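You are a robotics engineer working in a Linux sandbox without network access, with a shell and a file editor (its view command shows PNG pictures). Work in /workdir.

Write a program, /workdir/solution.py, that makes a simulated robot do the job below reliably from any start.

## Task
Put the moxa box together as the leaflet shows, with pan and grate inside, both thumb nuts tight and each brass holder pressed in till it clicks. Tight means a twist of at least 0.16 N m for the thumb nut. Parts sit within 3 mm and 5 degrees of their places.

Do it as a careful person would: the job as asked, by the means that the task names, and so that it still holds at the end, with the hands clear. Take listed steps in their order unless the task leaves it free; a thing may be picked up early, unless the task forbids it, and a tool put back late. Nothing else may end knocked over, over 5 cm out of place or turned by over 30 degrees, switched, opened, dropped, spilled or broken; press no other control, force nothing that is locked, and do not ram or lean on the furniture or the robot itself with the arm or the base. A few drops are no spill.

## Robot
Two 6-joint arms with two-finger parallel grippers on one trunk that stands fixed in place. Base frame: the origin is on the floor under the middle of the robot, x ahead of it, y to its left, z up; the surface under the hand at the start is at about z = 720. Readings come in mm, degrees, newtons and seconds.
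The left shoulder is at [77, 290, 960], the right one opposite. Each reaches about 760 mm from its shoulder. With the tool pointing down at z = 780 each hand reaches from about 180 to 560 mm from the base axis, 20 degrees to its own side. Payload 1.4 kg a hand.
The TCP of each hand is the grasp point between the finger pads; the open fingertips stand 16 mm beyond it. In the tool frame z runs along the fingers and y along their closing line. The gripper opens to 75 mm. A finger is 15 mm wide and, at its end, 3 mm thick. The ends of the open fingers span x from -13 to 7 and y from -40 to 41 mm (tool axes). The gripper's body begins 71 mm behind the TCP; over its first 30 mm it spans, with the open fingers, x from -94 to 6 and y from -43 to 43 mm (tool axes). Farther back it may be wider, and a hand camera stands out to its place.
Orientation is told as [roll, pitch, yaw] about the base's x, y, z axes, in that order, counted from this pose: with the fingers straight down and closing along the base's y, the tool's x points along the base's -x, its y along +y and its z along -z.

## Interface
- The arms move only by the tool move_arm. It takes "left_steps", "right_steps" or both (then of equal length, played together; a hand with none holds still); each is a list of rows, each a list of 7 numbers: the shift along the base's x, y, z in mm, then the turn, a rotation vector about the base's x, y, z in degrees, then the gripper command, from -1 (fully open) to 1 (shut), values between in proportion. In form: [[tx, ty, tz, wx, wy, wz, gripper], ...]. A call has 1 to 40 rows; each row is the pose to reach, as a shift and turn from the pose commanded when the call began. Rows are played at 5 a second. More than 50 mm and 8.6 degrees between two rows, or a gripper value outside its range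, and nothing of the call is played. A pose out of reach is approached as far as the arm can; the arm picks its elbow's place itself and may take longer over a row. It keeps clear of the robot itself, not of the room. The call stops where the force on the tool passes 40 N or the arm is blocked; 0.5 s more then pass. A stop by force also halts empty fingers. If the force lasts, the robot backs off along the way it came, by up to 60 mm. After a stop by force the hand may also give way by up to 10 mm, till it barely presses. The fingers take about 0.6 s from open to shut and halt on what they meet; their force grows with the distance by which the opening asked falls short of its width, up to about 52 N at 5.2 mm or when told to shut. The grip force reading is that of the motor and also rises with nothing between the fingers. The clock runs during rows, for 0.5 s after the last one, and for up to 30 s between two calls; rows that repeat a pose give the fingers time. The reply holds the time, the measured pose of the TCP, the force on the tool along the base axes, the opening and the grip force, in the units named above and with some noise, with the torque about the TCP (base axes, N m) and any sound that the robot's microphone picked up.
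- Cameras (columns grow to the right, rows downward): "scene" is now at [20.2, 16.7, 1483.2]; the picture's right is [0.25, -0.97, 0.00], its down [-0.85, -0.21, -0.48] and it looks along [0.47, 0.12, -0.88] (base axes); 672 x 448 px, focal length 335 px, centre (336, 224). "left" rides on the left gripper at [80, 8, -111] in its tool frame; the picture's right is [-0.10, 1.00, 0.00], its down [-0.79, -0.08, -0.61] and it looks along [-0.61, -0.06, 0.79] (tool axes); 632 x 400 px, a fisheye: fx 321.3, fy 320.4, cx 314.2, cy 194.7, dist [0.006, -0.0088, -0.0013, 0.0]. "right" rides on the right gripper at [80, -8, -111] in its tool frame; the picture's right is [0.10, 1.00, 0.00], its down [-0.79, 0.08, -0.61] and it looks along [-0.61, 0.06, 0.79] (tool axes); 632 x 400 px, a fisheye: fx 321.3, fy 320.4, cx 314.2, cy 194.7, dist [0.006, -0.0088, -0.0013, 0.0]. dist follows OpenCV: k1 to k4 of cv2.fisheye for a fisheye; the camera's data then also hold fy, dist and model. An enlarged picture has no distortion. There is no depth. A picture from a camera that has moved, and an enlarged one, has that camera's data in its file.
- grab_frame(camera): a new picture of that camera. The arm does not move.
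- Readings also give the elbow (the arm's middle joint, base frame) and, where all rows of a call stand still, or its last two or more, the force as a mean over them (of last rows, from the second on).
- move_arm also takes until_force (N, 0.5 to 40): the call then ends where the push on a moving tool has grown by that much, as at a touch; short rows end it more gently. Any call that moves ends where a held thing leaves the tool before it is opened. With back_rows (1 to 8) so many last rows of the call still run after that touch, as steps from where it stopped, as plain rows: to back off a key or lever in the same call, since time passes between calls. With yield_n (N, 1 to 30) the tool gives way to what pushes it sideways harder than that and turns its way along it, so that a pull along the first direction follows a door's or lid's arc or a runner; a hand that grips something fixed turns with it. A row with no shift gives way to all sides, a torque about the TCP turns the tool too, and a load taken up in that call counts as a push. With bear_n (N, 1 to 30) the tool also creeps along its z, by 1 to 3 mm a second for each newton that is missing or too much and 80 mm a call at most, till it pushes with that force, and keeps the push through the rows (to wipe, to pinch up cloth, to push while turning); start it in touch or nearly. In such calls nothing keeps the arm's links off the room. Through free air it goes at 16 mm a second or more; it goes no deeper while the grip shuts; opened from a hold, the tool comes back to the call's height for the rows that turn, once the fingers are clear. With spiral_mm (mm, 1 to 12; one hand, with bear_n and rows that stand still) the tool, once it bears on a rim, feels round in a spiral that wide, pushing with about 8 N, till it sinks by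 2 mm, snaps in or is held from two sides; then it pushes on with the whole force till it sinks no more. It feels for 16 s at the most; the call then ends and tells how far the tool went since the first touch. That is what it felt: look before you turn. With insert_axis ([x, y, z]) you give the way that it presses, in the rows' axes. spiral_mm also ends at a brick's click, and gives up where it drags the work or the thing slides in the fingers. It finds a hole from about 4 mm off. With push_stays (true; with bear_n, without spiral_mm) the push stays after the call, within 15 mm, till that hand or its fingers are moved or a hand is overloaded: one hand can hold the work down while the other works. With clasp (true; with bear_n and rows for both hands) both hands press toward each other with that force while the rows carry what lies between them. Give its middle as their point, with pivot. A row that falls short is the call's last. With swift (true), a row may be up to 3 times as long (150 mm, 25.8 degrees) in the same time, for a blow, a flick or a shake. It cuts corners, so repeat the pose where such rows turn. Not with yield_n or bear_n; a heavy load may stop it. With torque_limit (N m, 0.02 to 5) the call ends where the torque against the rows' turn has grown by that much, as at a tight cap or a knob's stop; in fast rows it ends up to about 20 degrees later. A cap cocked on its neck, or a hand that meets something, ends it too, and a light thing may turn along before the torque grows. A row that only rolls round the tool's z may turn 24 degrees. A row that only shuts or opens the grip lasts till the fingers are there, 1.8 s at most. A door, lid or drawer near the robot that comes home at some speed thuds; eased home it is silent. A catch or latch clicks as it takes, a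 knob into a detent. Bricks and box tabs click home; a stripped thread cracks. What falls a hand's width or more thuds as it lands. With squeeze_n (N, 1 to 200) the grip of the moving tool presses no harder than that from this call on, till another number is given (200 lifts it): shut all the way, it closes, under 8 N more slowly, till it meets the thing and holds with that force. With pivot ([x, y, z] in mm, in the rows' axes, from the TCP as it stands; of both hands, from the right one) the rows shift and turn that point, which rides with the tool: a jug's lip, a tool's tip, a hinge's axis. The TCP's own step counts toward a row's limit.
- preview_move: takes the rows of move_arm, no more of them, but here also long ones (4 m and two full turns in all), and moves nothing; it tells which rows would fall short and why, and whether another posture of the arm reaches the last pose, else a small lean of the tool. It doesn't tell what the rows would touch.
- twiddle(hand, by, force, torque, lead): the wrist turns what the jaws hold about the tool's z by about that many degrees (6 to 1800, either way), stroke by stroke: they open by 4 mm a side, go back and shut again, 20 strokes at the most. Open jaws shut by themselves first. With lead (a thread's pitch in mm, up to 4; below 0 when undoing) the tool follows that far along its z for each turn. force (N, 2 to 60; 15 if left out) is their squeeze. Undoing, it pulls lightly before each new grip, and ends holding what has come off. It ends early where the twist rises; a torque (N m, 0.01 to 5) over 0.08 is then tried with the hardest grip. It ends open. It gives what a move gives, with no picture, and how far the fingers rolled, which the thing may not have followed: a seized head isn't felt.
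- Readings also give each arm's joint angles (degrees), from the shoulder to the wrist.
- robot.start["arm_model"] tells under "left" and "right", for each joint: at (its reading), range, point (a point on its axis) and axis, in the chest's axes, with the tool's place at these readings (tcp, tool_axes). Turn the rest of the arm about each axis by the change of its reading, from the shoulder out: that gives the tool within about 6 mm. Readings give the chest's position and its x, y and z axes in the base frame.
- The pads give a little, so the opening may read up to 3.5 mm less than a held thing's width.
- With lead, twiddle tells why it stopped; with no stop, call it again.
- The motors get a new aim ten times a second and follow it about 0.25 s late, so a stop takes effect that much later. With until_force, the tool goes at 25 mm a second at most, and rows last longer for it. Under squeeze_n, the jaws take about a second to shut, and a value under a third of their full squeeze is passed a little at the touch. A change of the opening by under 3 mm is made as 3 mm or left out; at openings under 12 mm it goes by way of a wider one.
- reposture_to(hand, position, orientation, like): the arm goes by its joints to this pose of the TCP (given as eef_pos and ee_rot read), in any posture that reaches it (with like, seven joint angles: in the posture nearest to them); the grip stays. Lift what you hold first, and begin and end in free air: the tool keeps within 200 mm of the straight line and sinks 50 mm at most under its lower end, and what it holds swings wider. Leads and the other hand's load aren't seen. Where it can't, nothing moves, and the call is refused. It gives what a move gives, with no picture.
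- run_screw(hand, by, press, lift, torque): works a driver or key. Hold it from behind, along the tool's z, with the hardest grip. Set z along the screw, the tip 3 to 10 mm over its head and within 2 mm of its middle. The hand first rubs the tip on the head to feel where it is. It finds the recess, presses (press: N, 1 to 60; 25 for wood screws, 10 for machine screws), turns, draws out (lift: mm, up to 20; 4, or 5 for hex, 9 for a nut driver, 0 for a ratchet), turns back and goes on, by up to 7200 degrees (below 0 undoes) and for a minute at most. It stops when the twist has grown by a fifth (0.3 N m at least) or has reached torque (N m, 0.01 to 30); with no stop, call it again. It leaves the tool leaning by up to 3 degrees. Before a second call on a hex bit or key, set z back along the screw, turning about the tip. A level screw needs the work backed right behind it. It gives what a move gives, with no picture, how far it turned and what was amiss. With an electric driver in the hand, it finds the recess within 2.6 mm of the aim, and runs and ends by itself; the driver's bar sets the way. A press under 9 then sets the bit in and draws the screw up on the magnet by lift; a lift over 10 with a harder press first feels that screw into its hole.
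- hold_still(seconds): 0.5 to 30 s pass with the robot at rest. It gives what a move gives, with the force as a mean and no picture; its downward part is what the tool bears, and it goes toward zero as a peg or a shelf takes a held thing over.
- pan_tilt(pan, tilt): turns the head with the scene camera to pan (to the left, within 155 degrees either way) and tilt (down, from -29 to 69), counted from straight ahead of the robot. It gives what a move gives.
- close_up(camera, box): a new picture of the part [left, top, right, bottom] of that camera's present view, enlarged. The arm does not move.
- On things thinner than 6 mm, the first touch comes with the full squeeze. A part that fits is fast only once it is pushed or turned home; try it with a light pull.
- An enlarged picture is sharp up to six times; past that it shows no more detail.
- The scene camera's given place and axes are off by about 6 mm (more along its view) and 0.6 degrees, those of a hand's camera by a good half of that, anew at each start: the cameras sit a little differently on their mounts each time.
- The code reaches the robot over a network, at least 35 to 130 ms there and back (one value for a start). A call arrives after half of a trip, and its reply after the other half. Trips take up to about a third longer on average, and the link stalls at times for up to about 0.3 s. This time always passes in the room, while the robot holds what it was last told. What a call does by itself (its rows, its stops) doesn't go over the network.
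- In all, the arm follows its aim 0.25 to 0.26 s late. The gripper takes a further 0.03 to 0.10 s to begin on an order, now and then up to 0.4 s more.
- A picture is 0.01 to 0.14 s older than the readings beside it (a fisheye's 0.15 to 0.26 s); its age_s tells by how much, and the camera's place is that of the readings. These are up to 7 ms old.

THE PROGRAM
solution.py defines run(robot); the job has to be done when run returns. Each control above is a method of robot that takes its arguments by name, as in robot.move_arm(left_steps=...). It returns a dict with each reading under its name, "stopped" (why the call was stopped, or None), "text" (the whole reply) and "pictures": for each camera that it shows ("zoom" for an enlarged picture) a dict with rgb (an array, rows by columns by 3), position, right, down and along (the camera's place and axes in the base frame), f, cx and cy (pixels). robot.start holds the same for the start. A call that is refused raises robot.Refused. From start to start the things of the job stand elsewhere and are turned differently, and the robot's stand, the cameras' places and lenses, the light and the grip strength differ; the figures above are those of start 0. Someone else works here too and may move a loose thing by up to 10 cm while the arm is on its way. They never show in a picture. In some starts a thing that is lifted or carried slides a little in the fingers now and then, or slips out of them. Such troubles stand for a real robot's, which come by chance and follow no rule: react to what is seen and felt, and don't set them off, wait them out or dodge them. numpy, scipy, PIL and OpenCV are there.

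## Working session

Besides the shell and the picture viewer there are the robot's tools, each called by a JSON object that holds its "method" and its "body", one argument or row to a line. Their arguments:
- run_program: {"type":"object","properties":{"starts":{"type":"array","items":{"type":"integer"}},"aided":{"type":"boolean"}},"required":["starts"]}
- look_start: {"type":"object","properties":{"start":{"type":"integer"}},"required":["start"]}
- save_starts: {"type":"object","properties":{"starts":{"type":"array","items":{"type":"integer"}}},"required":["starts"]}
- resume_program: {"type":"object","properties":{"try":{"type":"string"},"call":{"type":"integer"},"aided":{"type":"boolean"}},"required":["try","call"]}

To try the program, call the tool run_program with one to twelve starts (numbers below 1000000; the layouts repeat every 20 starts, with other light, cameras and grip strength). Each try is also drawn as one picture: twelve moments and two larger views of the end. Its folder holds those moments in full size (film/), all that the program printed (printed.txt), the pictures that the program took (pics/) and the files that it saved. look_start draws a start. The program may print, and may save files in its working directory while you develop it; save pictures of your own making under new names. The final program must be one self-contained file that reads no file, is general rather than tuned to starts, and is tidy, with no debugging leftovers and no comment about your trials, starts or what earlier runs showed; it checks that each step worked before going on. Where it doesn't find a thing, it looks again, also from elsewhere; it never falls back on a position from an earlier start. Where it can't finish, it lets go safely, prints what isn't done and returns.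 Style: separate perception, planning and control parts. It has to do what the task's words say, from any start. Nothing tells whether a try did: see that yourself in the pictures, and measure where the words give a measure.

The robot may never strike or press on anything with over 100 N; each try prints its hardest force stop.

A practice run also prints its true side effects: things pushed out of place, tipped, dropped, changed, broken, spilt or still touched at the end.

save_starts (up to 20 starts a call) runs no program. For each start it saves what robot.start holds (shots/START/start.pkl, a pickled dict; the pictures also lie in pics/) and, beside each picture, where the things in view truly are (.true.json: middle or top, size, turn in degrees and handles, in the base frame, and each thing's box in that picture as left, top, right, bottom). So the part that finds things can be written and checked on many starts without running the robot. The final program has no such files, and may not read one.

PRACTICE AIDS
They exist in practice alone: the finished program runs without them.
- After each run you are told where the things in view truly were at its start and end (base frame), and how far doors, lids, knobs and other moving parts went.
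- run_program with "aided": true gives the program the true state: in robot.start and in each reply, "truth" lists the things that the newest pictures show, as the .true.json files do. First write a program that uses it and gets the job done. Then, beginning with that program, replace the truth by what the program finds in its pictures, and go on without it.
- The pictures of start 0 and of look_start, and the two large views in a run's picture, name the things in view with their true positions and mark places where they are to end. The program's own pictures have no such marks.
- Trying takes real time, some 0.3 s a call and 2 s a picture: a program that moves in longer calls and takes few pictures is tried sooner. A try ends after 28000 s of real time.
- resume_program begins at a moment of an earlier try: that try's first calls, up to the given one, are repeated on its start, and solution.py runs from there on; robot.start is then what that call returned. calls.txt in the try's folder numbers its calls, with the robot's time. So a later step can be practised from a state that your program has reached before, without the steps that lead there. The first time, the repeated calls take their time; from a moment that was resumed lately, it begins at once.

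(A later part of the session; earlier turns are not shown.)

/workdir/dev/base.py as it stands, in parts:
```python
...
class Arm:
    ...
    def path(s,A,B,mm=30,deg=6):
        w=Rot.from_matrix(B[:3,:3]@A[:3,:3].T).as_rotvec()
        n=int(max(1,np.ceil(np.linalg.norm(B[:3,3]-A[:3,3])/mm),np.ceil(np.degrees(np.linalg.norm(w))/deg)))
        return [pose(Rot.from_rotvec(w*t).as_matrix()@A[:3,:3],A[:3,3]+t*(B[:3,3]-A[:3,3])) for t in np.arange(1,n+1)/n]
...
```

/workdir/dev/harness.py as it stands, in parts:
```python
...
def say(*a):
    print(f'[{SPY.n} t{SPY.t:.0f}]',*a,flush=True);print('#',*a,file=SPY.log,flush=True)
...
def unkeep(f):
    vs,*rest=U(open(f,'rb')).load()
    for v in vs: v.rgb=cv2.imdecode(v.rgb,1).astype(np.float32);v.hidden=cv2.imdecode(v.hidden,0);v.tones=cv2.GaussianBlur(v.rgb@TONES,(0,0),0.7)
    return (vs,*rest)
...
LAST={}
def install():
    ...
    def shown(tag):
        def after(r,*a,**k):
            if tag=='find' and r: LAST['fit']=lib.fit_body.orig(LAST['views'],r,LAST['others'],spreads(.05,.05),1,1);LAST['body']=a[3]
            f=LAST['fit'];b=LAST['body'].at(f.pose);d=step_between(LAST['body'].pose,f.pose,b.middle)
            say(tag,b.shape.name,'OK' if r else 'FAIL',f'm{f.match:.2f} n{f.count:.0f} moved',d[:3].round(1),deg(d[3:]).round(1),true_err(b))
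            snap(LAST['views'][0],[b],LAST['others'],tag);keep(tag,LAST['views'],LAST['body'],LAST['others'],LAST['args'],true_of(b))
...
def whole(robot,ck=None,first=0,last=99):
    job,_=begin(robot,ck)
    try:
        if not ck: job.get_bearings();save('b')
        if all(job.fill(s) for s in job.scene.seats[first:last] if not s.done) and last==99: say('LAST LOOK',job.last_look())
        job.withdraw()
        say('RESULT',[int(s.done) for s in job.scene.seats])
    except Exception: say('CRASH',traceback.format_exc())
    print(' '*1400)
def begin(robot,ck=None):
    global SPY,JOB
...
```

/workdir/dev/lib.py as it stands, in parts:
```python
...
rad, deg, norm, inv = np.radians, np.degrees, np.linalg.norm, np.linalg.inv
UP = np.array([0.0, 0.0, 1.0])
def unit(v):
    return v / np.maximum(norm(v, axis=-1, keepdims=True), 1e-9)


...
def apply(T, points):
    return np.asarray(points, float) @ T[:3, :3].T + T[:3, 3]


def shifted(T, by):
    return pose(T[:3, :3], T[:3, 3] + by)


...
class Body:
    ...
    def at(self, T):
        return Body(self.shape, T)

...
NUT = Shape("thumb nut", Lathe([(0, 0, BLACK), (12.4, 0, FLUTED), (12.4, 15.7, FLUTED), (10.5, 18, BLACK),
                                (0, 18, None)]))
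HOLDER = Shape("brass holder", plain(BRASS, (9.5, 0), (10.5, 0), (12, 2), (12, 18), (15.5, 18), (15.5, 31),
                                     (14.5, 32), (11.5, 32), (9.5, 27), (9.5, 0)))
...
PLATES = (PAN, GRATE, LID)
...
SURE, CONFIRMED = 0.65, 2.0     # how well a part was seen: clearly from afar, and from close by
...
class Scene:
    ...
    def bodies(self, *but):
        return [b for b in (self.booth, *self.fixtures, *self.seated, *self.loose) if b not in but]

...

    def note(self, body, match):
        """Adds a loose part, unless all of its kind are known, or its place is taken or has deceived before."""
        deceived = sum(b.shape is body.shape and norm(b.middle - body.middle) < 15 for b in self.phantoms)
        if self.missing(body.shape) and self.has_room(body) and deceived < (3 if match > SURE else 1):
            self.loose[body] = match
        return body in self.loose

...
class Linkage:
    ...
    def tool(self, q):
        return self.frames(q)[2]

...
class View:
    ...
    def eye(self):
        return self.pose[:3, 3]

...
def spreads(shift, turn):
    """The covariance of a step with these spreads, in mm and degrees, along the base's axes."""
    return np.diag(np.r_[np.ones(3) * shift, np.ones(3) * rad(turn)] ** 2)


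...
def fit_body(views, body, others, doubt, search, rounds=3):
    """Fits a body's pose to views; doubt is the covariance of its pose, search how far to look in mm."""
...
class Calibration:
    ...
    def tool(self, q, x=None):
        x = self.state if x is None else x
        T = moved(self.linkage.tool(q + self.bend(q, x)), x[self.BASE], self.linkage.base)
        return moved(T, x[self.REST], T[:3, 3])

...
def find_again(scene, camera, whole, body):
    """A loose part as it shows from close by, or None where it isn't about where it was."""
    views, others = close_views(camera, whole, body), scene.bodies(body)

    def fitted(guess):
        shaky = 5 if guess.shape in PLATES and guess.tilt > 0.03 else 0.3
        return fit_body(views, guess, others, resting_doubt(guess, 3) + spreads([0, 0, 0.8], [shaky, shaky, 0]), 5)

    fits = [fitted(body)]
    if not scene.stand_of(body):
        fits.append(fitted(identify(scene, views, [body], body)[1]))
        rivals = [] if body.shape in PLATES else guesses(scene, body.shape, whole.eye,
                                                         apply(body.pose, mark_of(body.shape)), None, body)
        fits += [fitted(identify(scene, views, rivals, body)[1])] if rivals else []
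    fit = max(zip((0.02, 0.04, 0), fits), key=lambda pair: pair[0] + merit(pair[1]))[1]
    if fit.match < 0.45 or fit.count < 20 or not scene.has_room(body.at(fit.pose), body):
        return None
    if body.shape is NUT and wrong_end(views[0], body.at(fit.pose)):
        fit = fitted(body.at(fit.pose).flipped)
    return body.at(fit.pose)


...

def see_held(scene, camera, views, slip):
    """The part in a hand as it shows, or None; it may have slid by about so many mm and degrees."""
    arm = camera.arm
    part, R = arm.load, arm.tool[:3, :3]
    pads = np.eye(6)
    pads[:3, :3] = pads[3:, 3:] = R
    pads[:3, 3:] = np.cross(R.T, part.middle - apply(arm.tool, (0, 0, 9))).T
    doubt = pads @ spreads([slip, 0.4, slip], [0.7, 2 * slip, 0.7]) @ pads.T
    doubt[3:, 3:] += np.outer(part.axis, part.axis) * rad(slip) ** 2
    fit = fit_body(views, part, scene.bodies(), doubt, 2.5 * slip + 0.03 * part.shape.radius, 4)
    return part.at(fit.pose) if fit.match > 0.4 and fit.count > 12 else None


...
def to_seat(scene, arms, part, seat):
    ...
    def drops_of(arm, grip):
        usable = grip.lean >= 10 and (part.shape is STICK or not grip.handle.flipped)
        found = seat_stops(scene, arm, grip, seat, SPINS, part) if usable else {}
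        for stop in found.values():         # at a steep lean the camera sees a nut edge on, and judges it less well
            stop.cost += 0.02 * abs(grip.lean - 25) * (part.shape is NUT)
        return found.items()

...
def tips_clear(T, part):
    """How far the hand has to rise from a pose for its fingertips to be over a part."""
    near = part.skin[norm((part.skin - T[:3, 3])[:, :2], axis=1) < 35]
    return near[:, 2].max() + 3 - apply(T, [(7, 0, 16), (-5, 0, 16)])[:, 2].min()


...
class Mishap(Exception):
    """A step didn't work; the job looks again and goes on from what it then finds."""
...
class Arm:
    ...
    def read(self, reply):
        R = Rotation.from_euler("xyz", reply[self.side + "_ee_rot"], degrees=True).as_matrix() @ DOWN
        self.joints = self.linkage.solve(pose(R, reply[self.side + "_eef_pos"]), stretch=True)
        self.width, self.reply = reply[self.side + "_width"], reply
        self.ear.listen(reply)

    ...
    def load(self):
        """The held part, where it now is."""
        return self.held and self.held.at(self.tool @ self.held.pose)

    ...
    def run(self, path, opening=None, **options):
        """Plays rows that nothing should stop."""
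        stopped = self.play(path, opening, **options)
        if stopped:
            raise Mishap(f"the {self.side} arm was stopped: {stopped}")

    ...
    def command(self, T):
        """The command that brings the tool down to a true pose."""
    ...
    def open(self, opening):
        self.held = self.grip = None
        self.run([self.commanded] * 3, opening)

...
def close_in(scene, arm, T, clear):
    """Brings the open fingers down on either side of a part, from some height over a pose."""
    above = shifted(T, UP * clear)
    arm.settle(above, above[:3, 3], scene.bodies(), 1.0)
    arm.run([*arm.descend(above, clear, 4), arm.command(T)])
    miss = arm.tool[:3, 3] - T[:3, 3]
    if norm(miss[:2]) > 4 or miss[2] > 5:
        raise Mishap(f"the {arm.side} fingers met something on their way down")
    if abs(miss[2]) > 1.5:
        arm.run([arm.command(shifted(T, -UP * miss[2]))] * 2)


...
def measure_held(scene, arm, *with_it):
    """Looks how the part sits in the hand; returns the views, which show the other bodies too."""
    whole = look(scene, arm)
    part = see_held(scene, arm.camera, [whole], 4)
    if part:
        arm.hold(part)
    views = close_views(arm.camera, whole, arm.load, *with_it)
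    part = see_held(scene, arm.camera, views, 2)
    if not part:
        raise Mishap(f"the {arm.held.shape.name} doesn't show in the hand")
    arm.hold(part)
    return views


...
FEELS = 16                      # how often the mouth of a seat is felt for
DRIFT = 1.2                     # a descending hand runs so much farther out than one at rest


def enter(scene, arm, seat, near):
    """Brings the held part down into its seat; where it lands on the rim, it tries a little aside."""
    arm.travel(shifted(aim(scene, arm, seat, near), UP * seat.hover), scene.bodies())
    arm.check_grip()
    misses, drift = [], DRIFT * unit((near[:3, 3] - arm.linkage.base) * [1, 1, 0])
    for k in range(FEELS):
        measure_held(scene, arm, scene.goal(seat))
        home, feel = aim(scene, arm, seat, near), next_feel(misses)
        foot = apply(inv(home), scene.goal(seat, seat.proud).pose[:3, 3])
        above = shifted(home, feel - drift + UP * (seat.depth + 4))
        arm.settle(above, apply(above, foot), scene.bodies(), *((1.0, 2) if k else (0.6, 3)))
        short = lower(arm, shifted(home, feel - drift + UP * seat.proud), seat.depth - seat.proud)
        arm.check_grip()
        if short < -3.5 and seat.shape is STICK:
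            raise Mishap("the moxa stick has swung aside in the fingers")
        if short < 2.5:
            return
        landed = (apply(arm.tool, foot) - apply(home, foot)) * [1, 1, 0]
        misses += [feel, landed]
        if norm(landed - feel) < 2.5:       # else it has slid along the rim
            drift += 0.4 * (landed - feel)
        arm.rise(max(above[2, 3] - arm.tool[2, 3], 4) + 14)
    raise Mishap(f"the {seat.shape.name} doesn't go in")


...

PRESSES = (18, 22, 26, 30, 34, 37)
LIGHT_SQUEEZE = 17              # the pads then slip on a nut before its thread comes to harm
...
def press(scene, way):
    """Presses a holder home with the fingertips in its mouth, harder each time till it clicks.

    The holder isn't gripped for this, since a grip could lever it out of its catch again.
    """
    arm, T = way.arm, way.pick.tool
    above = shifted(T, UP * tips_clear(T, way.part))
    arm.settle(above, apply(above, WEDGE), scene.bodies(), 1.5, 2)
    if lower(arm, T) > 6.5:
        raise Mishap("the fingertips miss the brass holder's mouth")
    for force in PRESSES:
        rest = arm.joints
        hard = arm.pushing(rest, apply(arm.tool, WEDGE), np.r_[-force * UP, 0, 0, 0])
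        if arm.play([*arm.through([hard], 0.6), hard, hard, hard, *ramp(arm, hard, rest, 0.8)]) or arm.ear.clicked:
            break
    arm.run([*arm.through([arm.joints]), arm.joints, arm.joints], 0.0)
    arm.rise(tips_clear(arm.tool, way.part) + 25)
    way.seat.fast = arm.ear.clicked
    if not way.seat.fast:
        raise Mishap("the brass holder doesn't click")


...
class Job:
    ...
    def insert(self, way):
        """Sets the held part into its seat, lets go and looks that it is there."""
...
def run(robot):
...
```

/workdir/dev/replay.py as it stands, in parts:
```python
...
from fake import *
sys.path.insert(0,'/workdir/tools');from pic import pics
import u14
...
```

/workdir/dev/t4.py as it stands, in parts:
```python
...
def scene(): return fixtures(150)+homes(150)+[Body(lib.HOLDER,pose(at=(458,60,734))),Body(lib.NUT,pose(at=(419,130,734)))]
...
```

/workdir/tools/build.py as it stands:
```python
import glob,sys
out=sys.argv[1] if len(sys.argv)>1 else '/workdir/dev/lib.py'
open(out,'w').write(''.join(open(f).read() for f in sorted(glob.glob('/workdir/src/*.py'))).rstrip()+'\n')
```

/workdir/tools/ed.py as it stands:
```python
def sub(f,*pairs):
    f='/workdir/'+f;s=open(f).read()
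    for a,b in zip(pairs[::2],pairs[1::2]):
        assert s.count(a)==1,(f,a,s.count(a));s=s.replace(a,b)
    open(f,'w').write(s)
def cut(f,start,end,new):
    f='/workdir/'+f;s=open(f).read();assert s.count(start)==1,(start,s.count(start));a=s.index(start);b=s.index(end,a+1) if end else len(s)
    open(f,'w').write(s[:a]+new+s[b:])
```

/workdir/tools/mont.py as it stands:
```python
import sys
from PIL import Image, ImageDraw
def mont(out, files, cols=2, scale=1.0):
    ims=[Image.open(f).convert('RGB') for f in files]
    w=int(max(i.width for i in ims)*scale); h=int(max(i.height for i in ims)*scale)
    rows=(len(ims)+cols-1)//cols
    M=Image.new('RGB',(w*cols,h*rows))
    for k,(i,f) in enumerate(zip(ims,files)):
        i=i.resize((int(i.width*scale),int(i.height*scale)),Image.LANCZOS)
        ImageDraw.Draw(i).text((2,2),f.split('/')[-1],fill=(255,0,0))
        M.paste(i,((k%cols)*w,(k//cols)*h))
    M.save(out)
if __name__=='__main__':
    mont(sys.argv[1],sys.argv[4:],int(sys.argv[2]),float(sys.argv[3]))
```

```bash
cd /workdir; grep -h -A6 "^\[359 .*held" runs/036_start24/printed.txt | cut -c1-170 | head -8; grep -h -B2 -A5 "^\[557 .*held" runs/037_start204/printed.txt | cut -c1-170 | head -9;  grep -h -B2 -A7 "^\[682 .*held" runs/037_start210/printed.txt | cut -c1-170 | head -12; grep -h "held moxa stick" runs/03[0-9]*/printed.txt runs/02[5-9]*/printed.txt | grep -E "m0\.[2345]" | cut -c1-150 | head -30
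```

```text
[359 t809] held brass holder OK m0.53 n194 moved [-2.   1.6  0.7] [ 0.4 -0.4 -0.1] err[ 4.4 -2.4 -1.6] tilt 5.5/1 yaw -62.9/146.0
[362 t819] settle [-1.2 -0.3 -2.1] [0.1 0.3 0.1] lag [ 0.1  0.5  0.2  0.1  0.  -0.1]
[365 t824] lower short 0.4 [-3.4  2.3]
[369 t829] pose True rest [ 0.9 -1.3 -0.6] [ 0.03  0.23 -0.29]
[370 t829] seated brass holder OK m0.70 n62 moved [-0.4 -0.1  0.9] [-0.  0.  0.] err[ 1.6 -1.   0.9] tilt 0.0/0 yaw -90.0/145.0
[370 t829] PRESS ('right', 30, 40, np.float64(1.2))
[373 t839] pose True rest [ 0.7 -0.3  0.2] [ 0.02 -0.    0.49]
[552 t1064] settle [-0.2 -0.5 -0.1] [-0.3  0.1  0.1] lag [-0.  -0.7  1.2 -0.6 -0.1 -0.2]
[557 t1077] pose True rest [ 0.2 -0.5 -0.2] [ 0.1  -0.03  0.14]
[557 t1077] held brass holder OK m0.53 n76 moved [ 2.7 -1.1 -1. ] [ 2.2  4.6 -5. ] err[ 3.1 -2.2 -1.6] tilt 4.7/1 yaw -108.5/-127.0
[558 t1077] held brass holder OK m0.60 n158 moved [ 0.7  0.1 -0.1] [-0.3 -0.6  0.1] err[ 3.8 -2.1 -1.7] tilt 4.0/1 yaw -108.3/-127.0
[561 t1088] settle [-0.1 -1.5  1.6] [-0.3 -0.  -0.1] lag [-0.2 -0.2  0.8  0.1 -0.1 -0.2]
[563 t1091] lower short 0.3 [-4.8  1.3]
[567 t1096] pose True rest [-0.3 -2.  -0.5] [ 0.12  0.   -0.06]
[568 t1096] seated brass holder OK m0.61 n114 moved [0.7 0.7 0.4] [ 0.1 -0.4 -0. ] err[ 0.8 -1.4  0.4] tilt 0.4/0 yaw -89.9/-127.0
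[677 t1408] settle [-0.1 -0.1 -0.5] [0.1 0.1 0. ] lag [ 0.2  0.4 -0.1 -0.1 -0.3 -0. ]
[682 t1420] pose True rest [0.7 1.  0.4] [ 0.5  -0.22  0.71]
[682 t1420] held moxa stick OK m0.75 n88 moved [ 0.4 -0.6  1.6] [-0.2 -0.7 -0.3] err[-2.2 -4.   2.9] tilt 0.4/0 yaw -67.8/-67.0
[683 t1420] held moxa stick OK m0.72 n163 moved [-0.1  0.1  0.2] [ 0.  -0.2 -0. ] err[-2.3 -3.9  3.1] tilt 0.4/0 yaw -67.9/-67.0
[686 t1431] settle [ 1.3 -0.2  2. ] [-0.  -0.4  0.2] lag [ 0.2 -0.4  0.1 -0.3 -0.3 -0.2]
[689 t1436] lower short -0.2 [-1.5 -1.6]
[693 t1441] pose True rest [1.6 3.  0. ] [ 0.44 -0.11  0.41]
[694 t1441] seated moxa stick OK m0.85 n183 moved [-2.6  0.2  1.2] [ 0.3 -0.  -0. ] err[-1.2  0.2  2.2] tilt 0.3/0 yaw -90.1/-68.0
[695 t1447] FILLED moxa stick
[695 t1447] CHECKPOINT 9
[919 t1390] held moxa stick FAIL m0.28 n41 moved [-2.3  2.8  2.9] [ 2.6  1.  -0.6] err[-3.1  2.1  0.2] tilt 92.5/90 yaw 71.2/-150.0
[920 t1390] held moxa stick OK m0.54 n156 moved [ 0.4 -0.7  3.1] [ 0.1 -0.   0.3] err[-0.4 -1.5  0.6] tilt 89.8/90 yaw -234.5/-150.0
[1159 t1688] held moxa stick OK m0.47 n83 moved [-5.2 -2.4  6.4] [-6.8 12.7 -4.2] err[ 0.6 -0.6 -1.2] tilt 8.7/8 yaw -12.8/-15.0
[1159 t1688] held moxa stick OK m0.45 n85 moved [-0.1  0.  -0. ] [ 0.6  0.5 -0.2] err[ 0.5 -0.6 -1.2] tilt 8.7/8 yaw -12.9/-15.0
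[1256 t1893] held moxa stick OK m0.48 n80 moved [-4.9 -3.6  2.2] [-6.4  9.   3.3] err[ 0.2  1.6 -0.8] tilt 2.8/177 yaw -43.3/82.0
[1256 t1893] held moxa stick OK m0.43 n89 moved [-0.1 -0.1 -0. ] [-0.2  0.4 -0. ] err[ 0.1  1.5 -0.9] tilt 3.2/177 yaw -43.3/82.0
[1375 t2151] held moxa stick OK m0.43 n87 moved [-6.4 -6.5  4. ] [-10.2   9.7   0.4] err[ 3.1 -0.4 -0.6] tilt 173.0/7 yaw -44.1/31.0
[1375 t2151] held moxa stick OK m0.43 n87 moved [-0. -0. -0.] [-0.1  0.   0. ] err[ 3.1 -0.4 -0.6] tilt 172.9/7 yaw -44.1/31.0
[1381 t2167] held moxa stick OK m0.48 n93 moved [-2.5 -2.5  1. ] [-4.4  5.2 -1.5] err[ 3.  -1.   1.8] tilt 177.2/3 yaw -46.4/30.0
[1381 t2167] held moxa stick OK m0.47 n92 moved [ 0. -0. -0.] [ 0.   0.1 -0. ] err[ 3.1 -1.1  1.8] tilt 177.2/3 yaw -46.4/30.0
[1517 t2440] held moxa stick OK m0.40 n82 moved [-6.6 -1.2 -0.4] [-2.   5.  -2.2] err[3.4 0.6 1.1] tilt 5.1/174 yaw -62.4/35.0
[1517 t2440] held moxa stick OK m0.41 n83 moved [-0.  0.  0.] [-0.1 -0.   0. ] err[3.3 0.6 1.1] tilt 5.1/174 yaw -62.4/35.0
[1523 t2455] held moxa stick OK m0.43 n87 moved [-8.7 -2.7  4.4] [-4.3 17.  -1.8] err[ 3.1 -1.7  0.3] tilt 16.9/163 yaw -63.8/32.0
[1523 t2455] held moxa stick OK m0.44 n89 moved [-0. -0. -0.] [ 0.1  0.1 -0. ] err[ 3.1 -1.7  0.3] tilt 17.0/163 yaw -63.8/32.0
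[1727 t2751] held moxa stick OK m0.55 n73 moved [-0.2  0.2  0.7] [ 0.6 -0.1  0. ] err[1.  0.8 0.7] tilt 179.4/180 yaw -74.2/-40.0
[1727 t2751] held moxa stick OK m0.57 n73 moved [-0. -0. -0.] [-0. -0.  0.] err[1.  0.8 0.6] tilt 179.4/180 yaw -74.2/-40.0
[1365 t2094] held moxa stick OK m0.47 n50 moved [-0.2 -1.2  0.9] [ 0.3 -0.2 -0.1] err[-0.7 -1.2  0.2] tilt 90.1/90 yaw -269.2/179.0
[595 t1191] held moxa stick FAIL m0.36 n81 moved [ 2.7 -0.5 -8.2] [2.5 9.7 3. ] err[ 2.3 -0.9 16.8] tilt 8.6/1 yaw -58.6/-60.0
[595 t1191] held moxa stick FAIL m0.37 n83 moved [ 1.7 -0.2 -7.4] [1.7 8.1 1.7] err[ 1.  -0.4 17.3] tilt 6.9/1 yaw -60.1/-60.0
[612 t1267] held moxa stick OK m0.58 n88 moved [-0.  -0.1 -0. ] [ 0.1 -0.  -0. ] err[1.7 0.6 0.7] tilt 0.3/0 yaw -51.9/-56.0
[728 t1115] held moxa stick OK m0.55 n74 moved [0.2 0.1 2.7] [-0.1  0.   0. ] err[1.5 0.1 0.4] tilt 0.1/1 yaw -5.1/-6.0
[728 t1115] held moxa stick OK m0.55 n74 moved [ 0.  0. -0.] [-0.  0.  0.] err[1.5 0.1 0.4] tilt 0.1/1 yaw -5.1/-6.0
```

```bash
cd /workdir; cat > dev/w1.py <<'EOF'
import sys,glob,re; sys.path.insert(0,'/workdir/dev')
import harness as H
from util import *
import lib
rows=[]
for d in sorted(glob.glob('/workdir/runs/02[6-9]_*')+glob.glob('/workdir/runs/03[0-9]_*')):
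    try: L=open(d+'/printed.txt').read()
    except: continue
    calls={int(m[1]) for m in re.finditer(r'^\[(\d+) .*\] held .* m0\.([0-5]|6[0-4])',L,re.M)}
    for f in sorted(glob.glob(d+'/fits/*_held.pkl')):
        if int(f.split('/')[-1][:4]) not in calls: continue
        try: views,body,others,args,tr=H.unkeep(f)
        except Exception as e: continue
        if args[1]<8 or tr is None: continue
        out=[]
        for sunk,search in ((0,args[1]),(0,3),(0,6),(12,args[1]),(24,args[1])):
            b=body.at(shifted(body.pose,-UP*sunk));ft=lib.fit_body(views,b,others,args[0],search,4)
            out.append((ft.match,ft.count,norm(b.at(ft.pose).middle-tr[0])))
        print(f.split('/')[-3],f.split('/')[-1][:4],body.shape.name[-6:],' | '.join(f'{m:.2f} n{n:.0f} e{e:.1f}' for m,n,e in out))
EOF
python3 dev/w1.py 2>&1 | tail -70
```

```text
030_start5 1523  stick 0.43 n87 e3.6 | 0.44 n88 e3.5 | 0.44 n88 e3.5 | 0.29 n75 e18.2 | 0.11 n112 e24.1
030_start5 1528  stick 0.64 n89 e5.1 | 0.64 n89 e5.1 | 0.64 n89 e5.1 | 0.40 n64 e17.6 | 0.44 n84 e20.4
030_start5 1533  stick 0.00 n0 e6.4 | 0.00 n0 e6.4 | 0.00 n0 e6.4 | 0.00 n0 e11.8 | 0.00 n0 e23.0
030_start5 1727  stick 0.55 n73 e1.5 | 0.58 n72 e1.5 | 0.57 n71 e1.5 | 0.15 n87 e28.4 | 0.32 n85 e43.2
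030_start7 0313 holder 0.64 n46 e1.2 | 0.64 n46 e1.2 | 0.64 n46 e1.2 | 0.63 n46 e1.2 | 0.26 n37 e32.7
030_start7 0362 holder 0.64 n43 e3.8 | 0.64 n43 e3.8 | 0.64 n43 e3.8 | 0.64 n42 e3.9 | 0.25 n45 e14.9
030_start7 0368 holder 0.63 n46 e3.4 | 0.63 n46 e3.5 | 0.63 n46 e3.4 | 0.23 n41 e17.5 | 0.26 n44 e16.9
030_start7 0380 holder 0.64 n46 e3.8 | 0.64 n46 e3.8 | 0.64 n46 e3.8 | 0.64 n45 e3.8 | 0.25 n46 e17.9
030_start7 0392 holder 0.63 n46 e3.8 | 0.63 n46 e3.8 | 0.63 n46 e3.8 | 0.23 n42 e17.3 | 0.23 n46 e16.9
030_start7 0398 holder 0.64 n46 e3.9 | 0.64 n46 e3.9 | 0.64 n46 e3.9 | 0.22 n41 e27.7 | 0.24 n43 e31.4
030_start7 0448 holder 0.61 n57 e3.9 | 0.61 n57 e3.9 | 0.56 n81 e5.8 | 0.38 n50 e14.0 | 0.19 n41 e31.4
030_start7 0455 holder 0.58 n79 e5.8 | 0.59 n79 e5.8 | 0.58 n79 e5.8 | 0.39 n53 e15.9 | 0.17 n42 e42.6
030_start7 0461 holder 0.59 n58 e2.8 | 0.49 n78 e4.5 | 0.50 n78 e4.5 | 0.25 n49 e23.4 | 0.24 n59 e30.8
030_start7 0468 holder 0.47 n63 e3.3 | 0.46 n65 e3.0 | 0.48 n65 e3.1 | 0.19 n39 e10.1 | 0.27 n47 e26.2
030_start7 0474 holder 0.52 n54 e3.7 | 0.53 n64 e3.1 | 0.53 n64 e3.1 | 0.26 n44 e19.7 | 0.36 n62 e26.3
030_start7 0480 holder 0.58 n65 e1.9 | 0.58 n64 e2.0 | 0.51 n79 e1.5 | 0.42 n46 e27.9 | 0.31 n35 e30.0
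030_start7 0486 holder 0.55 n40 e6.1 | 0.50 n59 e6.1 | 0.50 n65 e6.0 | 0.15 n40 e21.4 | 0.24 n37 e30.7
030_start7 0492 holder 0.53 n64 e2.4 | 0.53 n64 e2.3 | 0.53 n64 e2.4 | 0.27 n37 e21.7 | 0.21 n32 e36.7
030_start7 0498 holder 0.52 n54 e5.9 | 0.51 n55 e5.8 | 0.51 n54 e5.5 | 0.28 n38 e18.4 | 0.25 n39 e27.7
030_start7 0504 holder 0.48 n80 e2.0 | 0.45 n51 e3.8 | 0.50 n29 e7.3 | 0.21 n36 e24.0 | 0.41 n35 e31.8
030_start7 0510 holder 0.52 n55 e6.1 | 0.51 n54 e6.1 | 0.49 n39 e6.6 | 0.39 n30 e22.2 | 0.22 n42 e27.3
030_start7 0516 holder 0.51 n55 e1.9 | 0.52 n70 e1.7 | 0.52 n70 e1.7 | 0.24 n37 e15.1 | 0.32 n71 e22.4
030_start7 0522 holder 0.47 n82 e1.7 | 0.52 n62 e1.5 | 0.52 n70 e7.5 | 0.23 n52 e6.5 | 0.40 n27 e27.1
030_start7 0528 holder 0.48 n52 e3.1 | 0.48 n79 e2.2 | 0.48 n80 e2.2 | 0.26 n38 e22.2 | 0.22 n7 e27.1
030_start7 0534 holder 0.54 n43 e3.7 | 0.54 n65 e1.8 | 0.54 n65 e1.8 | 0.15 n41 e19.8 | 0.25 n44 e28.4
030_start7 0540 holder 0.48 n72 e5.6 | 0.53 n61 e5.7 | 0.52 n61 e5.7 | 0.29 n52 e7.6 | 0.22 n30 e36.7
030_start7 0794 holder 0.63 n43 e2.8 | 0.66 n43 e2.9 | 0.64 n42 e2.9 | 0.63 n43 e2.8 | 0.21 n53 e35.0
030_start7 0806 holder 0.64 n42 e2.8 | 0.64 n42 e2.8 | 0.64 n42 e2.8 | 0.64 n41 e2.7 | 0.16 n50 e24.1
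030_start7 0842 holder 0.64 n45 e1.6 | 0.63 n45 e1.6 | 0.63 n45 e1.6 | 0.66 n45 e1.6 | 0.25 n55 e26.9
030_start7 1052 holder 0.62 n46 e1.6 | 0.64 n48 e1.6 | 0.64 n48 e1.5 | 0.40 n60 e12.3 | 0.38 n54 e13.8
030_start7 1365  stick 0.47 n50 e1.4 | 0.49 n50 e1.5 | 0.50 n51 e1.5 | 0.19 n63 e11.8 | 0.08 n88 e20.5
030_start9 0670 holder 0.62 n41 e2.8 | 0.63 n40 e2.7 | 0.62 n41 e2.8 | 0.26 n62 e17.5 | 0.25 n49 e33.4
030_start9 0682 holder 0.60 n59 e6.5 | 0.61 n56 e2.1 | 0.54 n72 e6.6 | 0.41 n49 e9.3 | 0.29 n47 e31.3
030_start9 0688 holder 0.54 n73 e5.4 | 0.63 n53 e1.7 | 0.58 n64 e5.5 | 0.29 n50 e15.2 | 0.26 n44 e31.2
030_start9 0700 holder 0.57 n51 e2.1 | 0.56 n52 e2.1 | 0.50 n75 e6.4 | 0.28 n42 e6.1 | 0.25 n40 e39.6
030_start9 0706 holder 0.57 n74 e5.8 | 0.58 n73 e5.9 | 0.58 n73 e5.9 | 0.34 n51 e24.7 | 0.24 n41 e32.9
030_start9 0712 holder 0.58 n74 e5.8 | 0.63 n54 e2.0 | 0.58 n74 e5.7 | 0.32 n49 e16.8 | 0.20 n51 e31.5
030_start9 0718 holder 0.56 n73 e6.2 | 0.60 n55 e1.7 | 0.56 n71 e6.4 | 0.27 n53 e14.6 | 0.32 n47 e30.7
030_start9 0782 holder 0.61 n57 e3.0 | 0.61 n57 e3.0 | 0.61 n57 e3.0 | 0.61 n57 e3.3 | 0.61 n57 e3.4
030_start9 0832 holder 0.64 n48 e1.6 | 0.64 n48 e1.6 | 0.64 n48 e1.6 | 0.42 n58 e12.1 | 0.22 n55 e31.8
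030_start9 0843 holder 0.63 n48 e1.5 | 0.63 n48 e1.5 | 0.63 n48 e1.5 | 0.36 n61 e12.2 | 0.31 n59 e24.4
030_start9 0850 holder 0.63 n48 e2.0 | 0.63 n48 e2.0 | 0.63 n48 e2.0 | 0.37 n60 e10.3 | 0.26 n52 e21.5
030_start9 0856 holder 0.62 n48 e1.6 | 0.62 n48 e1.6 | 0.62 n48 e1.6 | 0.38 n58 e11.9 | 0.32 n62 e20.0
030_start9 0861 holder 0.62 n48 e2.3 | 0.62 n48 e2.3 | 0.62 n48 e2.3 | 0.42 n59 e10.4 | 0.23 n49 e23.1
030_start9 0867 holder 0.62 n48 e1.9 | 0.62 n48 e1.9 | 0.62 n48 e1.9 | 0.35 n59 e9.3 | 0.24 n50 e24.4
030_start9 0874 holder 0.63 n48 e2.2 | 0.64 n48 e2.2 | 0.63 n48 e2.2 | 0.41 n57 e11.2 | 0.21 n53 e31.8
030_start9 0879 holder 0.62 n47 e1.8 | 0.60 n48 e1.8 | 0.61 n48 e1.8 | 0.36 n58 e9.1 | 0.28 n58 e21.3
030_start9 0885 holder 0.59 n48 e2.1 | 0.59 n48 e2.1 | 0.59 n48 e2.1 | 0.35 n58 e16.7 | 0.34 n62 e17.8
030_start9 0897 holder 0.62 n48 e1.8 | 0.62 n48 e1.8 | 0.62 n48 e1.9 | 0.25 n45 e15.0 | 0.31 n50 e14.4
030_start9 0903 holder 0.60 n48 e2.1 | 0.60 n48 e2.1 | 0.60 n48 e2.1 | 0.44 n48 e7.2 | 0.17 n53 e21.0
030_start9 0909 holder 0.59 n48 e1.7 | 0.59 n48 e1.7 | 0.59 n48 e1.7 | 0.18 n57 e15.4 | 0.14 n44 e37.7
035_start24 0530 holder 0.58 n57 e1.1 | 0.60 n59 e1.1 | 0.59 n59 e1.1 | 0.30 n52 e14.4 | 0.22 n49 e31.3
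036_start24 0358 holder 0.55 n77 e7.9 | 0.69 n56 e2.8 | 0.69 n56 e2.8 | 0.29 n54 e13.5 | 0.42 n58 e31.6
036_start24 0510 holder 0.59 n57 e1.7 | 0.58 n57 e1.6 | 0.52 n74 e5.2 | 0.30 n54 e13.9 | 0.26 n70 e20.9
037_start132 0358 holder 0.57 n46 e2.8 | 0.60 n50 e2.4 | 0.57 n46 e3.4 | 0.45 n49 e6.8 | 0.16 n51 e38.0
037_start132 0365 holder 0.54 n47 e3.6 | 0.54 n47 e4.0 | 0.54 n47 e4.1 | 0.40 n57 e15.8 | 0.37 n58 e18.9
037_start204 0427 holder 0.61 n62 e9.8 | 0.63 n58 e4.0 | 0.64 n58 e3.9 | 0.40 n54 e7.0 | 0.17 n57 e23.7
037_start204 0557 holder 0.53 n76 e4.1 | 0.61 n62 e1.5 | 0.61 n62 e1.5 | 0.35 n62 e18.5 | 0.30 n69 e18.8
037_start204 0624 holder 0.63 n49 e1.3 | 0.64 n49 e1.4 | 0.64 n49 e1.4 | 0.20 n57 e18.2 | 0.24 n61 e37.3
037_start206 0508 holder 0.60 n56 e1.1 | 0.59 n58 e1.1 | 0.60 n55 e1.2 | 0.25 n75 e19.6 | 0.20 n51 e40.6
037_start34 0466 holder 0.59 n50 e1.6 | 0.59 n49 e1.7 | 0.58 n50 e1.6 | 0.43 n60 e12.1 | 0.24 n51 e20.7
037_start34 0472 holder 0.60 n49 e1.5 | 0.58 n49 e1.5 | 0.58 n49 e1.5 | 0.39 n61 e9.9 | 0.23 n52 e27.4
037_start34 0477 holder 0.58 n49 e1.4 | 0.60 n49 e1.4 | 0.59 n49 e1.4 | 0.43 n59 e10.8 | 0.21 n53 e34.5
037_start34 0482 holder 0.63 n48 e1.9 | 0.63 n48 e1.9 | 0.62 n48 e2.0 | 0.44 n49 e3.6 | 0.13 n37 e31.9
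037_start43 0364 holder 0.64 n51 e2.2 | 0.62 n50 e2.3 | 0.62 n50 e2.3 | 0.31 n58 e12.5 | 0.22 n48 e35.3
037_start43 0410 holder 0.60 n49 e0.4 | 0.60 n49 e0.4 | 0.60 n49 e0.4 | 0.32 n63 e15.9 | 0.29 n65 e15.2
037_start43 0416 holder 0.60 n49 e1.3 | 0.60 n49 e1.2 | 0.60 n49 e1.2 | 0.33 n60 e11.7 | 0.33 n63 e16.4
037_start43 0454 holder 0.63 n52 e1.5 | 0.61 n52 e1.8 | 0.61 n52 e1.8 | 0.23 n58 e25.4 | 0.17 n49 e30.1
037_start43 0533  stick 0.62 n86 e2.1 | 0.62 n86 e2.2 | 0.62 n86 e2.1 | 0.32 n87 e17.8 | 0.28 n83 e35.0
037_start43 0595  stick 0.36 n81 e17.0 | 0.23 n78 e27.0 | 0.37 n84 e17.0 | 0.36 n84 e17.0 | 0.80 n75 e0.8
```

```bash
cd /workdir; ls runs/036_start24/ov | grep -E "^035[89]|^051[01]"; ls runs/037_start34/ov | grep -E "^047[23]";ls runs/037_start204/ov | grep -E "^0558"; python3 tools/mont.py v/a.png 2 0.75 runs/036_start24/ov/0359*held.jpg runs/036_start24/ov/0511*held.jpg runs/037_start34/ov/0473*held.jpg runs/037_start204/ov/0558*held.jpg; awk -F'[][ ]' '$2>=455 && $2<=492' runs/037_start34/printed.txt | cut -c1-150
```

```text
0358_2_held.jpg
0359_3_held.jpg
0510_17_held.jpg
0511_18_held.jpg
0472_47_held.jpg
0473_48_held.jpg
0558_45_held.jpg
[459 t953] pose True rest [ 0.2 -0.5  0.6] [ 0.15  0.24 -0.01]
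[459 t953] held brass holder OK m0.68 n49 moved [ 0.8 -0.6  0.2] [-0.3  0.5 -0.4] err[ 1.4 -1.3  0.1] tilt 0.2/1 yaw -37.5/-129.0
[460 t953] held brass holder OK m0.84 n120 moved [-0.6  0.4  0.7] [-0.  -0.6 -0. ] err[ 0.8 -0.9  0.8] tilt 0.7/1 yaw -37.5/-129.0
[463 t963] settle [0.4 0.4 0. ] [-0.  -0.   0.3] lag [ 0.2  0.2  0.4 -0.1 -0.3 -0. ]
[464 t965] lower short 16.1 [-1.5 -1.1]
[466 t967] pose True rest [-0.2 -1.1  0.4] [ 0.1   0.26 -0.07]
[466 t967] held brass holder OK m0.59 n50 moved [ 0.3 -0.2 -0.6] [ 0.4  0.5 -0.3] err[ 1.4 -0.7  0.2] tilt 1.3/1 yaw -38.0/-129.0
[467 t967] held brass holder OK m0.73 n123 moved [-0.4  0.2  0.6] [-0.4 -0.5 -0.1] err[ 1.1 -0.4  0.8] tilt 0.8/1 yaw -38.1/-129.0
[467 t967] missed [0.6 1.2] next [-0.5 -1. ]
[469 t974] settle [-1.3  0.5 -0.5] [-0.1  0.1 -0. ] lag [ 0.2  0.3  0.2  0.  -0.3 -0. ]
[470 t976] lower short 17.3 [-2.6 -0.3]
[472 t978] pose True rest [-0.1 -0.9  0.4] [ 0.16  0.23 -0.02]
[472 t978] held brass holder OK m0.60 n49 moved [ 0.5 -0.3 -0.7] [ 0.4  0.5 -0.4] err[ 0.7 -1.   0.8] tilt 1.0/0 yaw -38.3/-129.0
[473 t978] held brass holder OK m0.74 n124 moved [-0.5  0.3  0.6] [-0.4 -0.5 -0.1] err[ 0.2 -0.8  1.4] tilt 0.4/0 yaw -38.3/-129.0
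[473 t978] missed [ 1.1 -1.1] next [-1.   0.5]
[474 t981] settle [-0.5  0.7  0.2] [0.  0.  0.1] lag [ 0.1  0.3  0.1 -0.2 -0.2 -0.1]
[475 t983] lower short 15.1 [-2.7  0.1]
[477 t985] pose True rest [-0.3 -0.9  0.4] [ 0.16  0.27 -0.01]
[477 t985] held brass holder OK m0.58 n49 moved [ 0.5 -0.3 -0.7] [ 0.4  0.7 -0.3] err[ 0.8 -0.8  0.8] tilt 1.2/0 yaw -38.7/-129.0
[478 t985] held brass holder OK m0.75 n124 moved [-0.6  0.3  0.8] [-0.4 -0.7 -0.1] err[ 0.2 -0.5  1.5] tilt 0.5/0 yaw -38.8/-129.0
[478 t985] missed [-0.1  0. ] next [2.  0.5]
[479 t988] settle [-0.6  0.3 -1.7] [0.  0.2 0.1] lag [ 0.1  0.3  0.1 -0.2 -0.2 -0.1]
[480 t990] lower short 17.3 [-4.4  1.1]
[482 t992] pose True rest [-0.2 -1.   0.5] [ 0.13  0.27 -0.01]
[482 t992] held brass holder OK m0.63 n48 moved [ 0.6 -0.2 -0.7] [ 0.4  0.5 -0.3] err[ 1.4 -1.3  0.1] tilt 0.6/0 yaw -39.1/-129.0
[483 t992] held brass holder OK m0.78 n124 moved [-0.5  0.2  0.6] [-0.3 -0.6 -0. ] err[ 0.9 -1.1  0.7] tilt 0.1/0 yaw -39.1/-129.0
[483 t992] missed [ 4.5 -0.8] next [-2.  -0.5]
[485 t999] settle [-1.3  0.2 -1.2] [-0.1  0.3  0. ] lag [ 0.2  0.4  0.2 -0.1 -0.2 -0.1]
[488 t1004] lower short 0.5 [-3.1 -0.9]
[492 t1008] pose True rest [ 0.1 -0.3  0.5] [0.09 0.29 0.02]
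```

View /workdir/v/a.png

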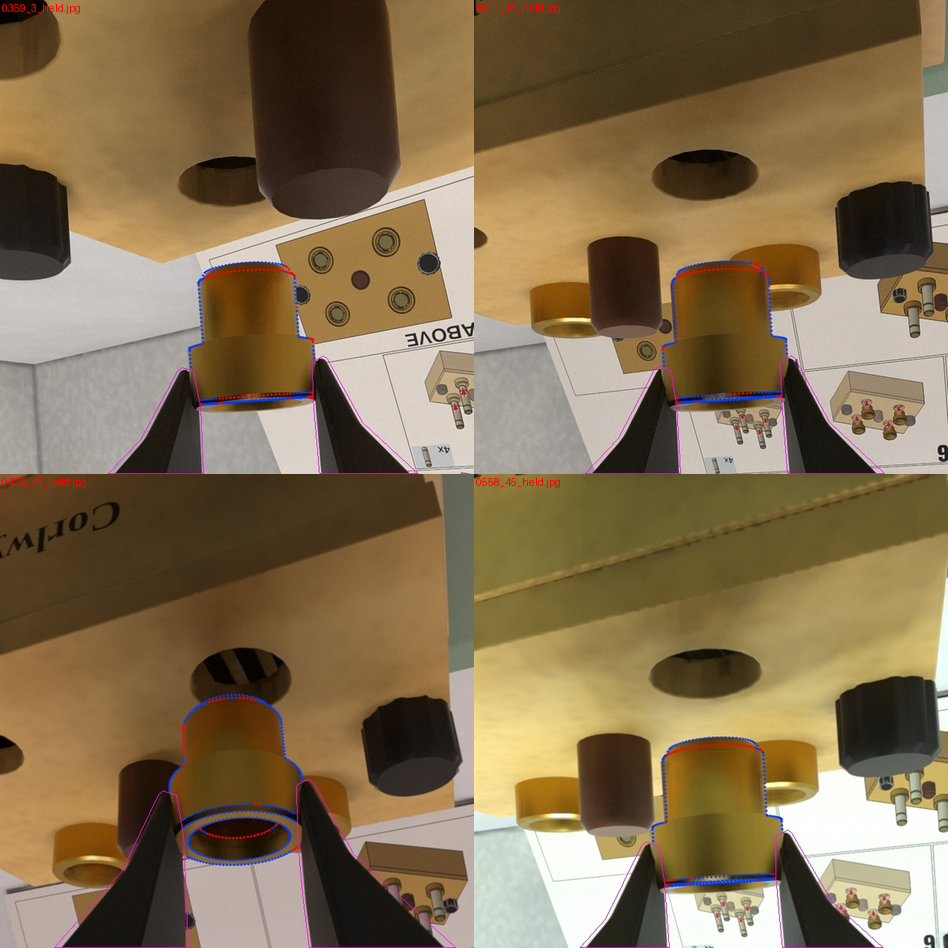

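```bash
cd /workdir; cat > /tmp/e2.py <<'EOF'
import sys; sys.path.insert(0,'/workdir/tools')
from ed import *
cut('src/45_inspect.py','def see_held',None,'''def fit_held(scene, arm, views, slip, sunk):
    """Fits the part in a hand; it has sunk by so much, and may have slid by about so many mm and degrees."""
    part, R = arm.load.at(shifted(arm.load.pose, -UP * sunk)), arm.tool[:3, :3]
    pads = np.eye(6)
    pads[:3, :3] = pads[3:, 3:] = R
    pads[:3, 3:] = np.cross(R.T, part.middle - apply(arm.tool, (0, 0, 9))).T
    doubt = pads @ spreads([slip, 0.4, slip], [0.7, 2 * slip, 0.7]) @ pads.T
    doubt[3:, 3:] += np.outer(part.axis, part.axis) * rad(slip) ** 2
    return fit_body(views, part, scene.bodies(), doubt, 2.5 * slip + 0.03 * part.shape.radius, 4)


def see_held(scene, arm, views, slips):
    """The part in a hand as it shows, or None; it is sought farther off for as long as it isn't clearly seen."""
    fits = []
    for slip, sunk in slips:
        if not any(fit.match > SURE for fit in fits):
            fit = fit_held(scene, arm, views, slip, sunk)
            fits += [fit] if fit.match > (SURE if sunk else 0.4) and fit.count > 12 else []
    return arm.held.at(max(fits, key=lambda fit: fit.match).pose) if fits else None
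''')
sub('src/45_inspect.py',
'''    if fit.match < 0.45 or fit.count''','''    least = SURE if body.shape in PLATES and not scene.deceptions(body) else 0.45     # a shifted plate half fits
    if fit.match < least or fit.count''')
sub('src/20_kit.py',
'''    def note(self, body, match):''','''    def deceptions(self, body):
        """How often a part like this one has wrongly seemed to be at its place."""
        return sum(other.shape is body.shape and norm(other.middle - body.middle) < 15 for other in self.phantoms)

    def note(self, body, match):''',
'''        deceived = sum(b.shape is body.shape and norm(b.middle - body.middle) < 15 for b in self.phantoms)
''','',
'''and deceived < (3''','''and self.deceptions(body) < (3''')
sub('src/50_planning.py',
'''sees a nut edge on, and judges it less well
            stop.cost += 0.02 * abs(grip.lean - 25) * (part.shape is NUT)''','''sees a top edge on, and judges it less well
            stop.cost += 0.02 * abs(grip.lean - 25) * (part.shape in (NUT, HOLDER))''')
sub('src/65_skills.py',
'''    if norm(miss[:2]) > 4 or miss[2] > 5:
        raise Mishap(f"the {arm.side} fingers met something on their way down")
    if abs(miss[2]) > 1.5:
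        arm.run([arm.command(shifted(T, -UP * miss[2]))] * 2)
''','''    if norm(miss[:2]) < 4 and 1.5 < abs(miss[2]) < 8:       # friction in the joints accounts for that much
        arm.run([arm.command(shifted(T, -UP * miss[2]))] * 2)
    if norm(miss[:2]) > 4 or arm.tool[2, 3] > T[2, 3] + 4:
        raise Mishap(f"the {arm.side} fingers met something on their way down")
''',
'''see_held(scene, arm.camera, [whole], 4)''','''see_held(scene, arm, [whole], [(2, 0), (4, 0), (4, 12), (4, 24)])''',
'''see_held(scene, arm.camera, views, 2)''','''see_held(scene, arm, views, [(2, 0)])''',
'''DRIFT = 1.2                     # a descending hand runs so much farther out than one at rest

''','''

def drift_at(arm, T):
    """How much farther out than a hand at rest a descending one runs."""
    return 1.2 * unit((T[:3, 3] - arm.linkage.base) * [1, 1, 0])

''',
'''DRIFT * unit((near[:3, 3] - arm.linkage.base) * [1, 1, 0])''','''drift_at(arm, near)''',
'''    arm, T = way.arm, way.pick.tool
    above = shifted(T, UP * tips_clear(T, way.part))''','''    arm, T = way.arm, shifted(way.pick.tool, -drift_at(way.arm, way.pick.tool))
    above = shifted(T, UP * tips_clear(T, way.part))''',
'''PRESSES = (18, 22,''','''PRESSES = (11, 18, 22,''')
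EOF
python3 /tmp/e2.py && python3 tools/build.py && awk 'length>120' dev/lib.py
```

```text
(no output)
```

```bash
cd /workdir; python3 - <<'EOF'
import sys; sys.path.insert(0,'/workdir/tools')
from ed import *
sub('dev/harness.py',"            f=LAST['fit'];b=","            if tag=='held' and r: A=LAST['args'];LAST['fit']=lib.fit_body.orig(LAST['views'],r,LAST['others'],spreads(.05,.05),1,1);LAST['body']=a[1].load\n            f=LAST['fit'];b=",
"""    except Exception: say('CRASH',traceback.format_exc())
    print(' '*1400)
def begin""","""    except Exception: say('CRASH',traceback.format_exc())
    print(' '*1490+'.')
def begin""")
EOF
```

```text
(no output)
```

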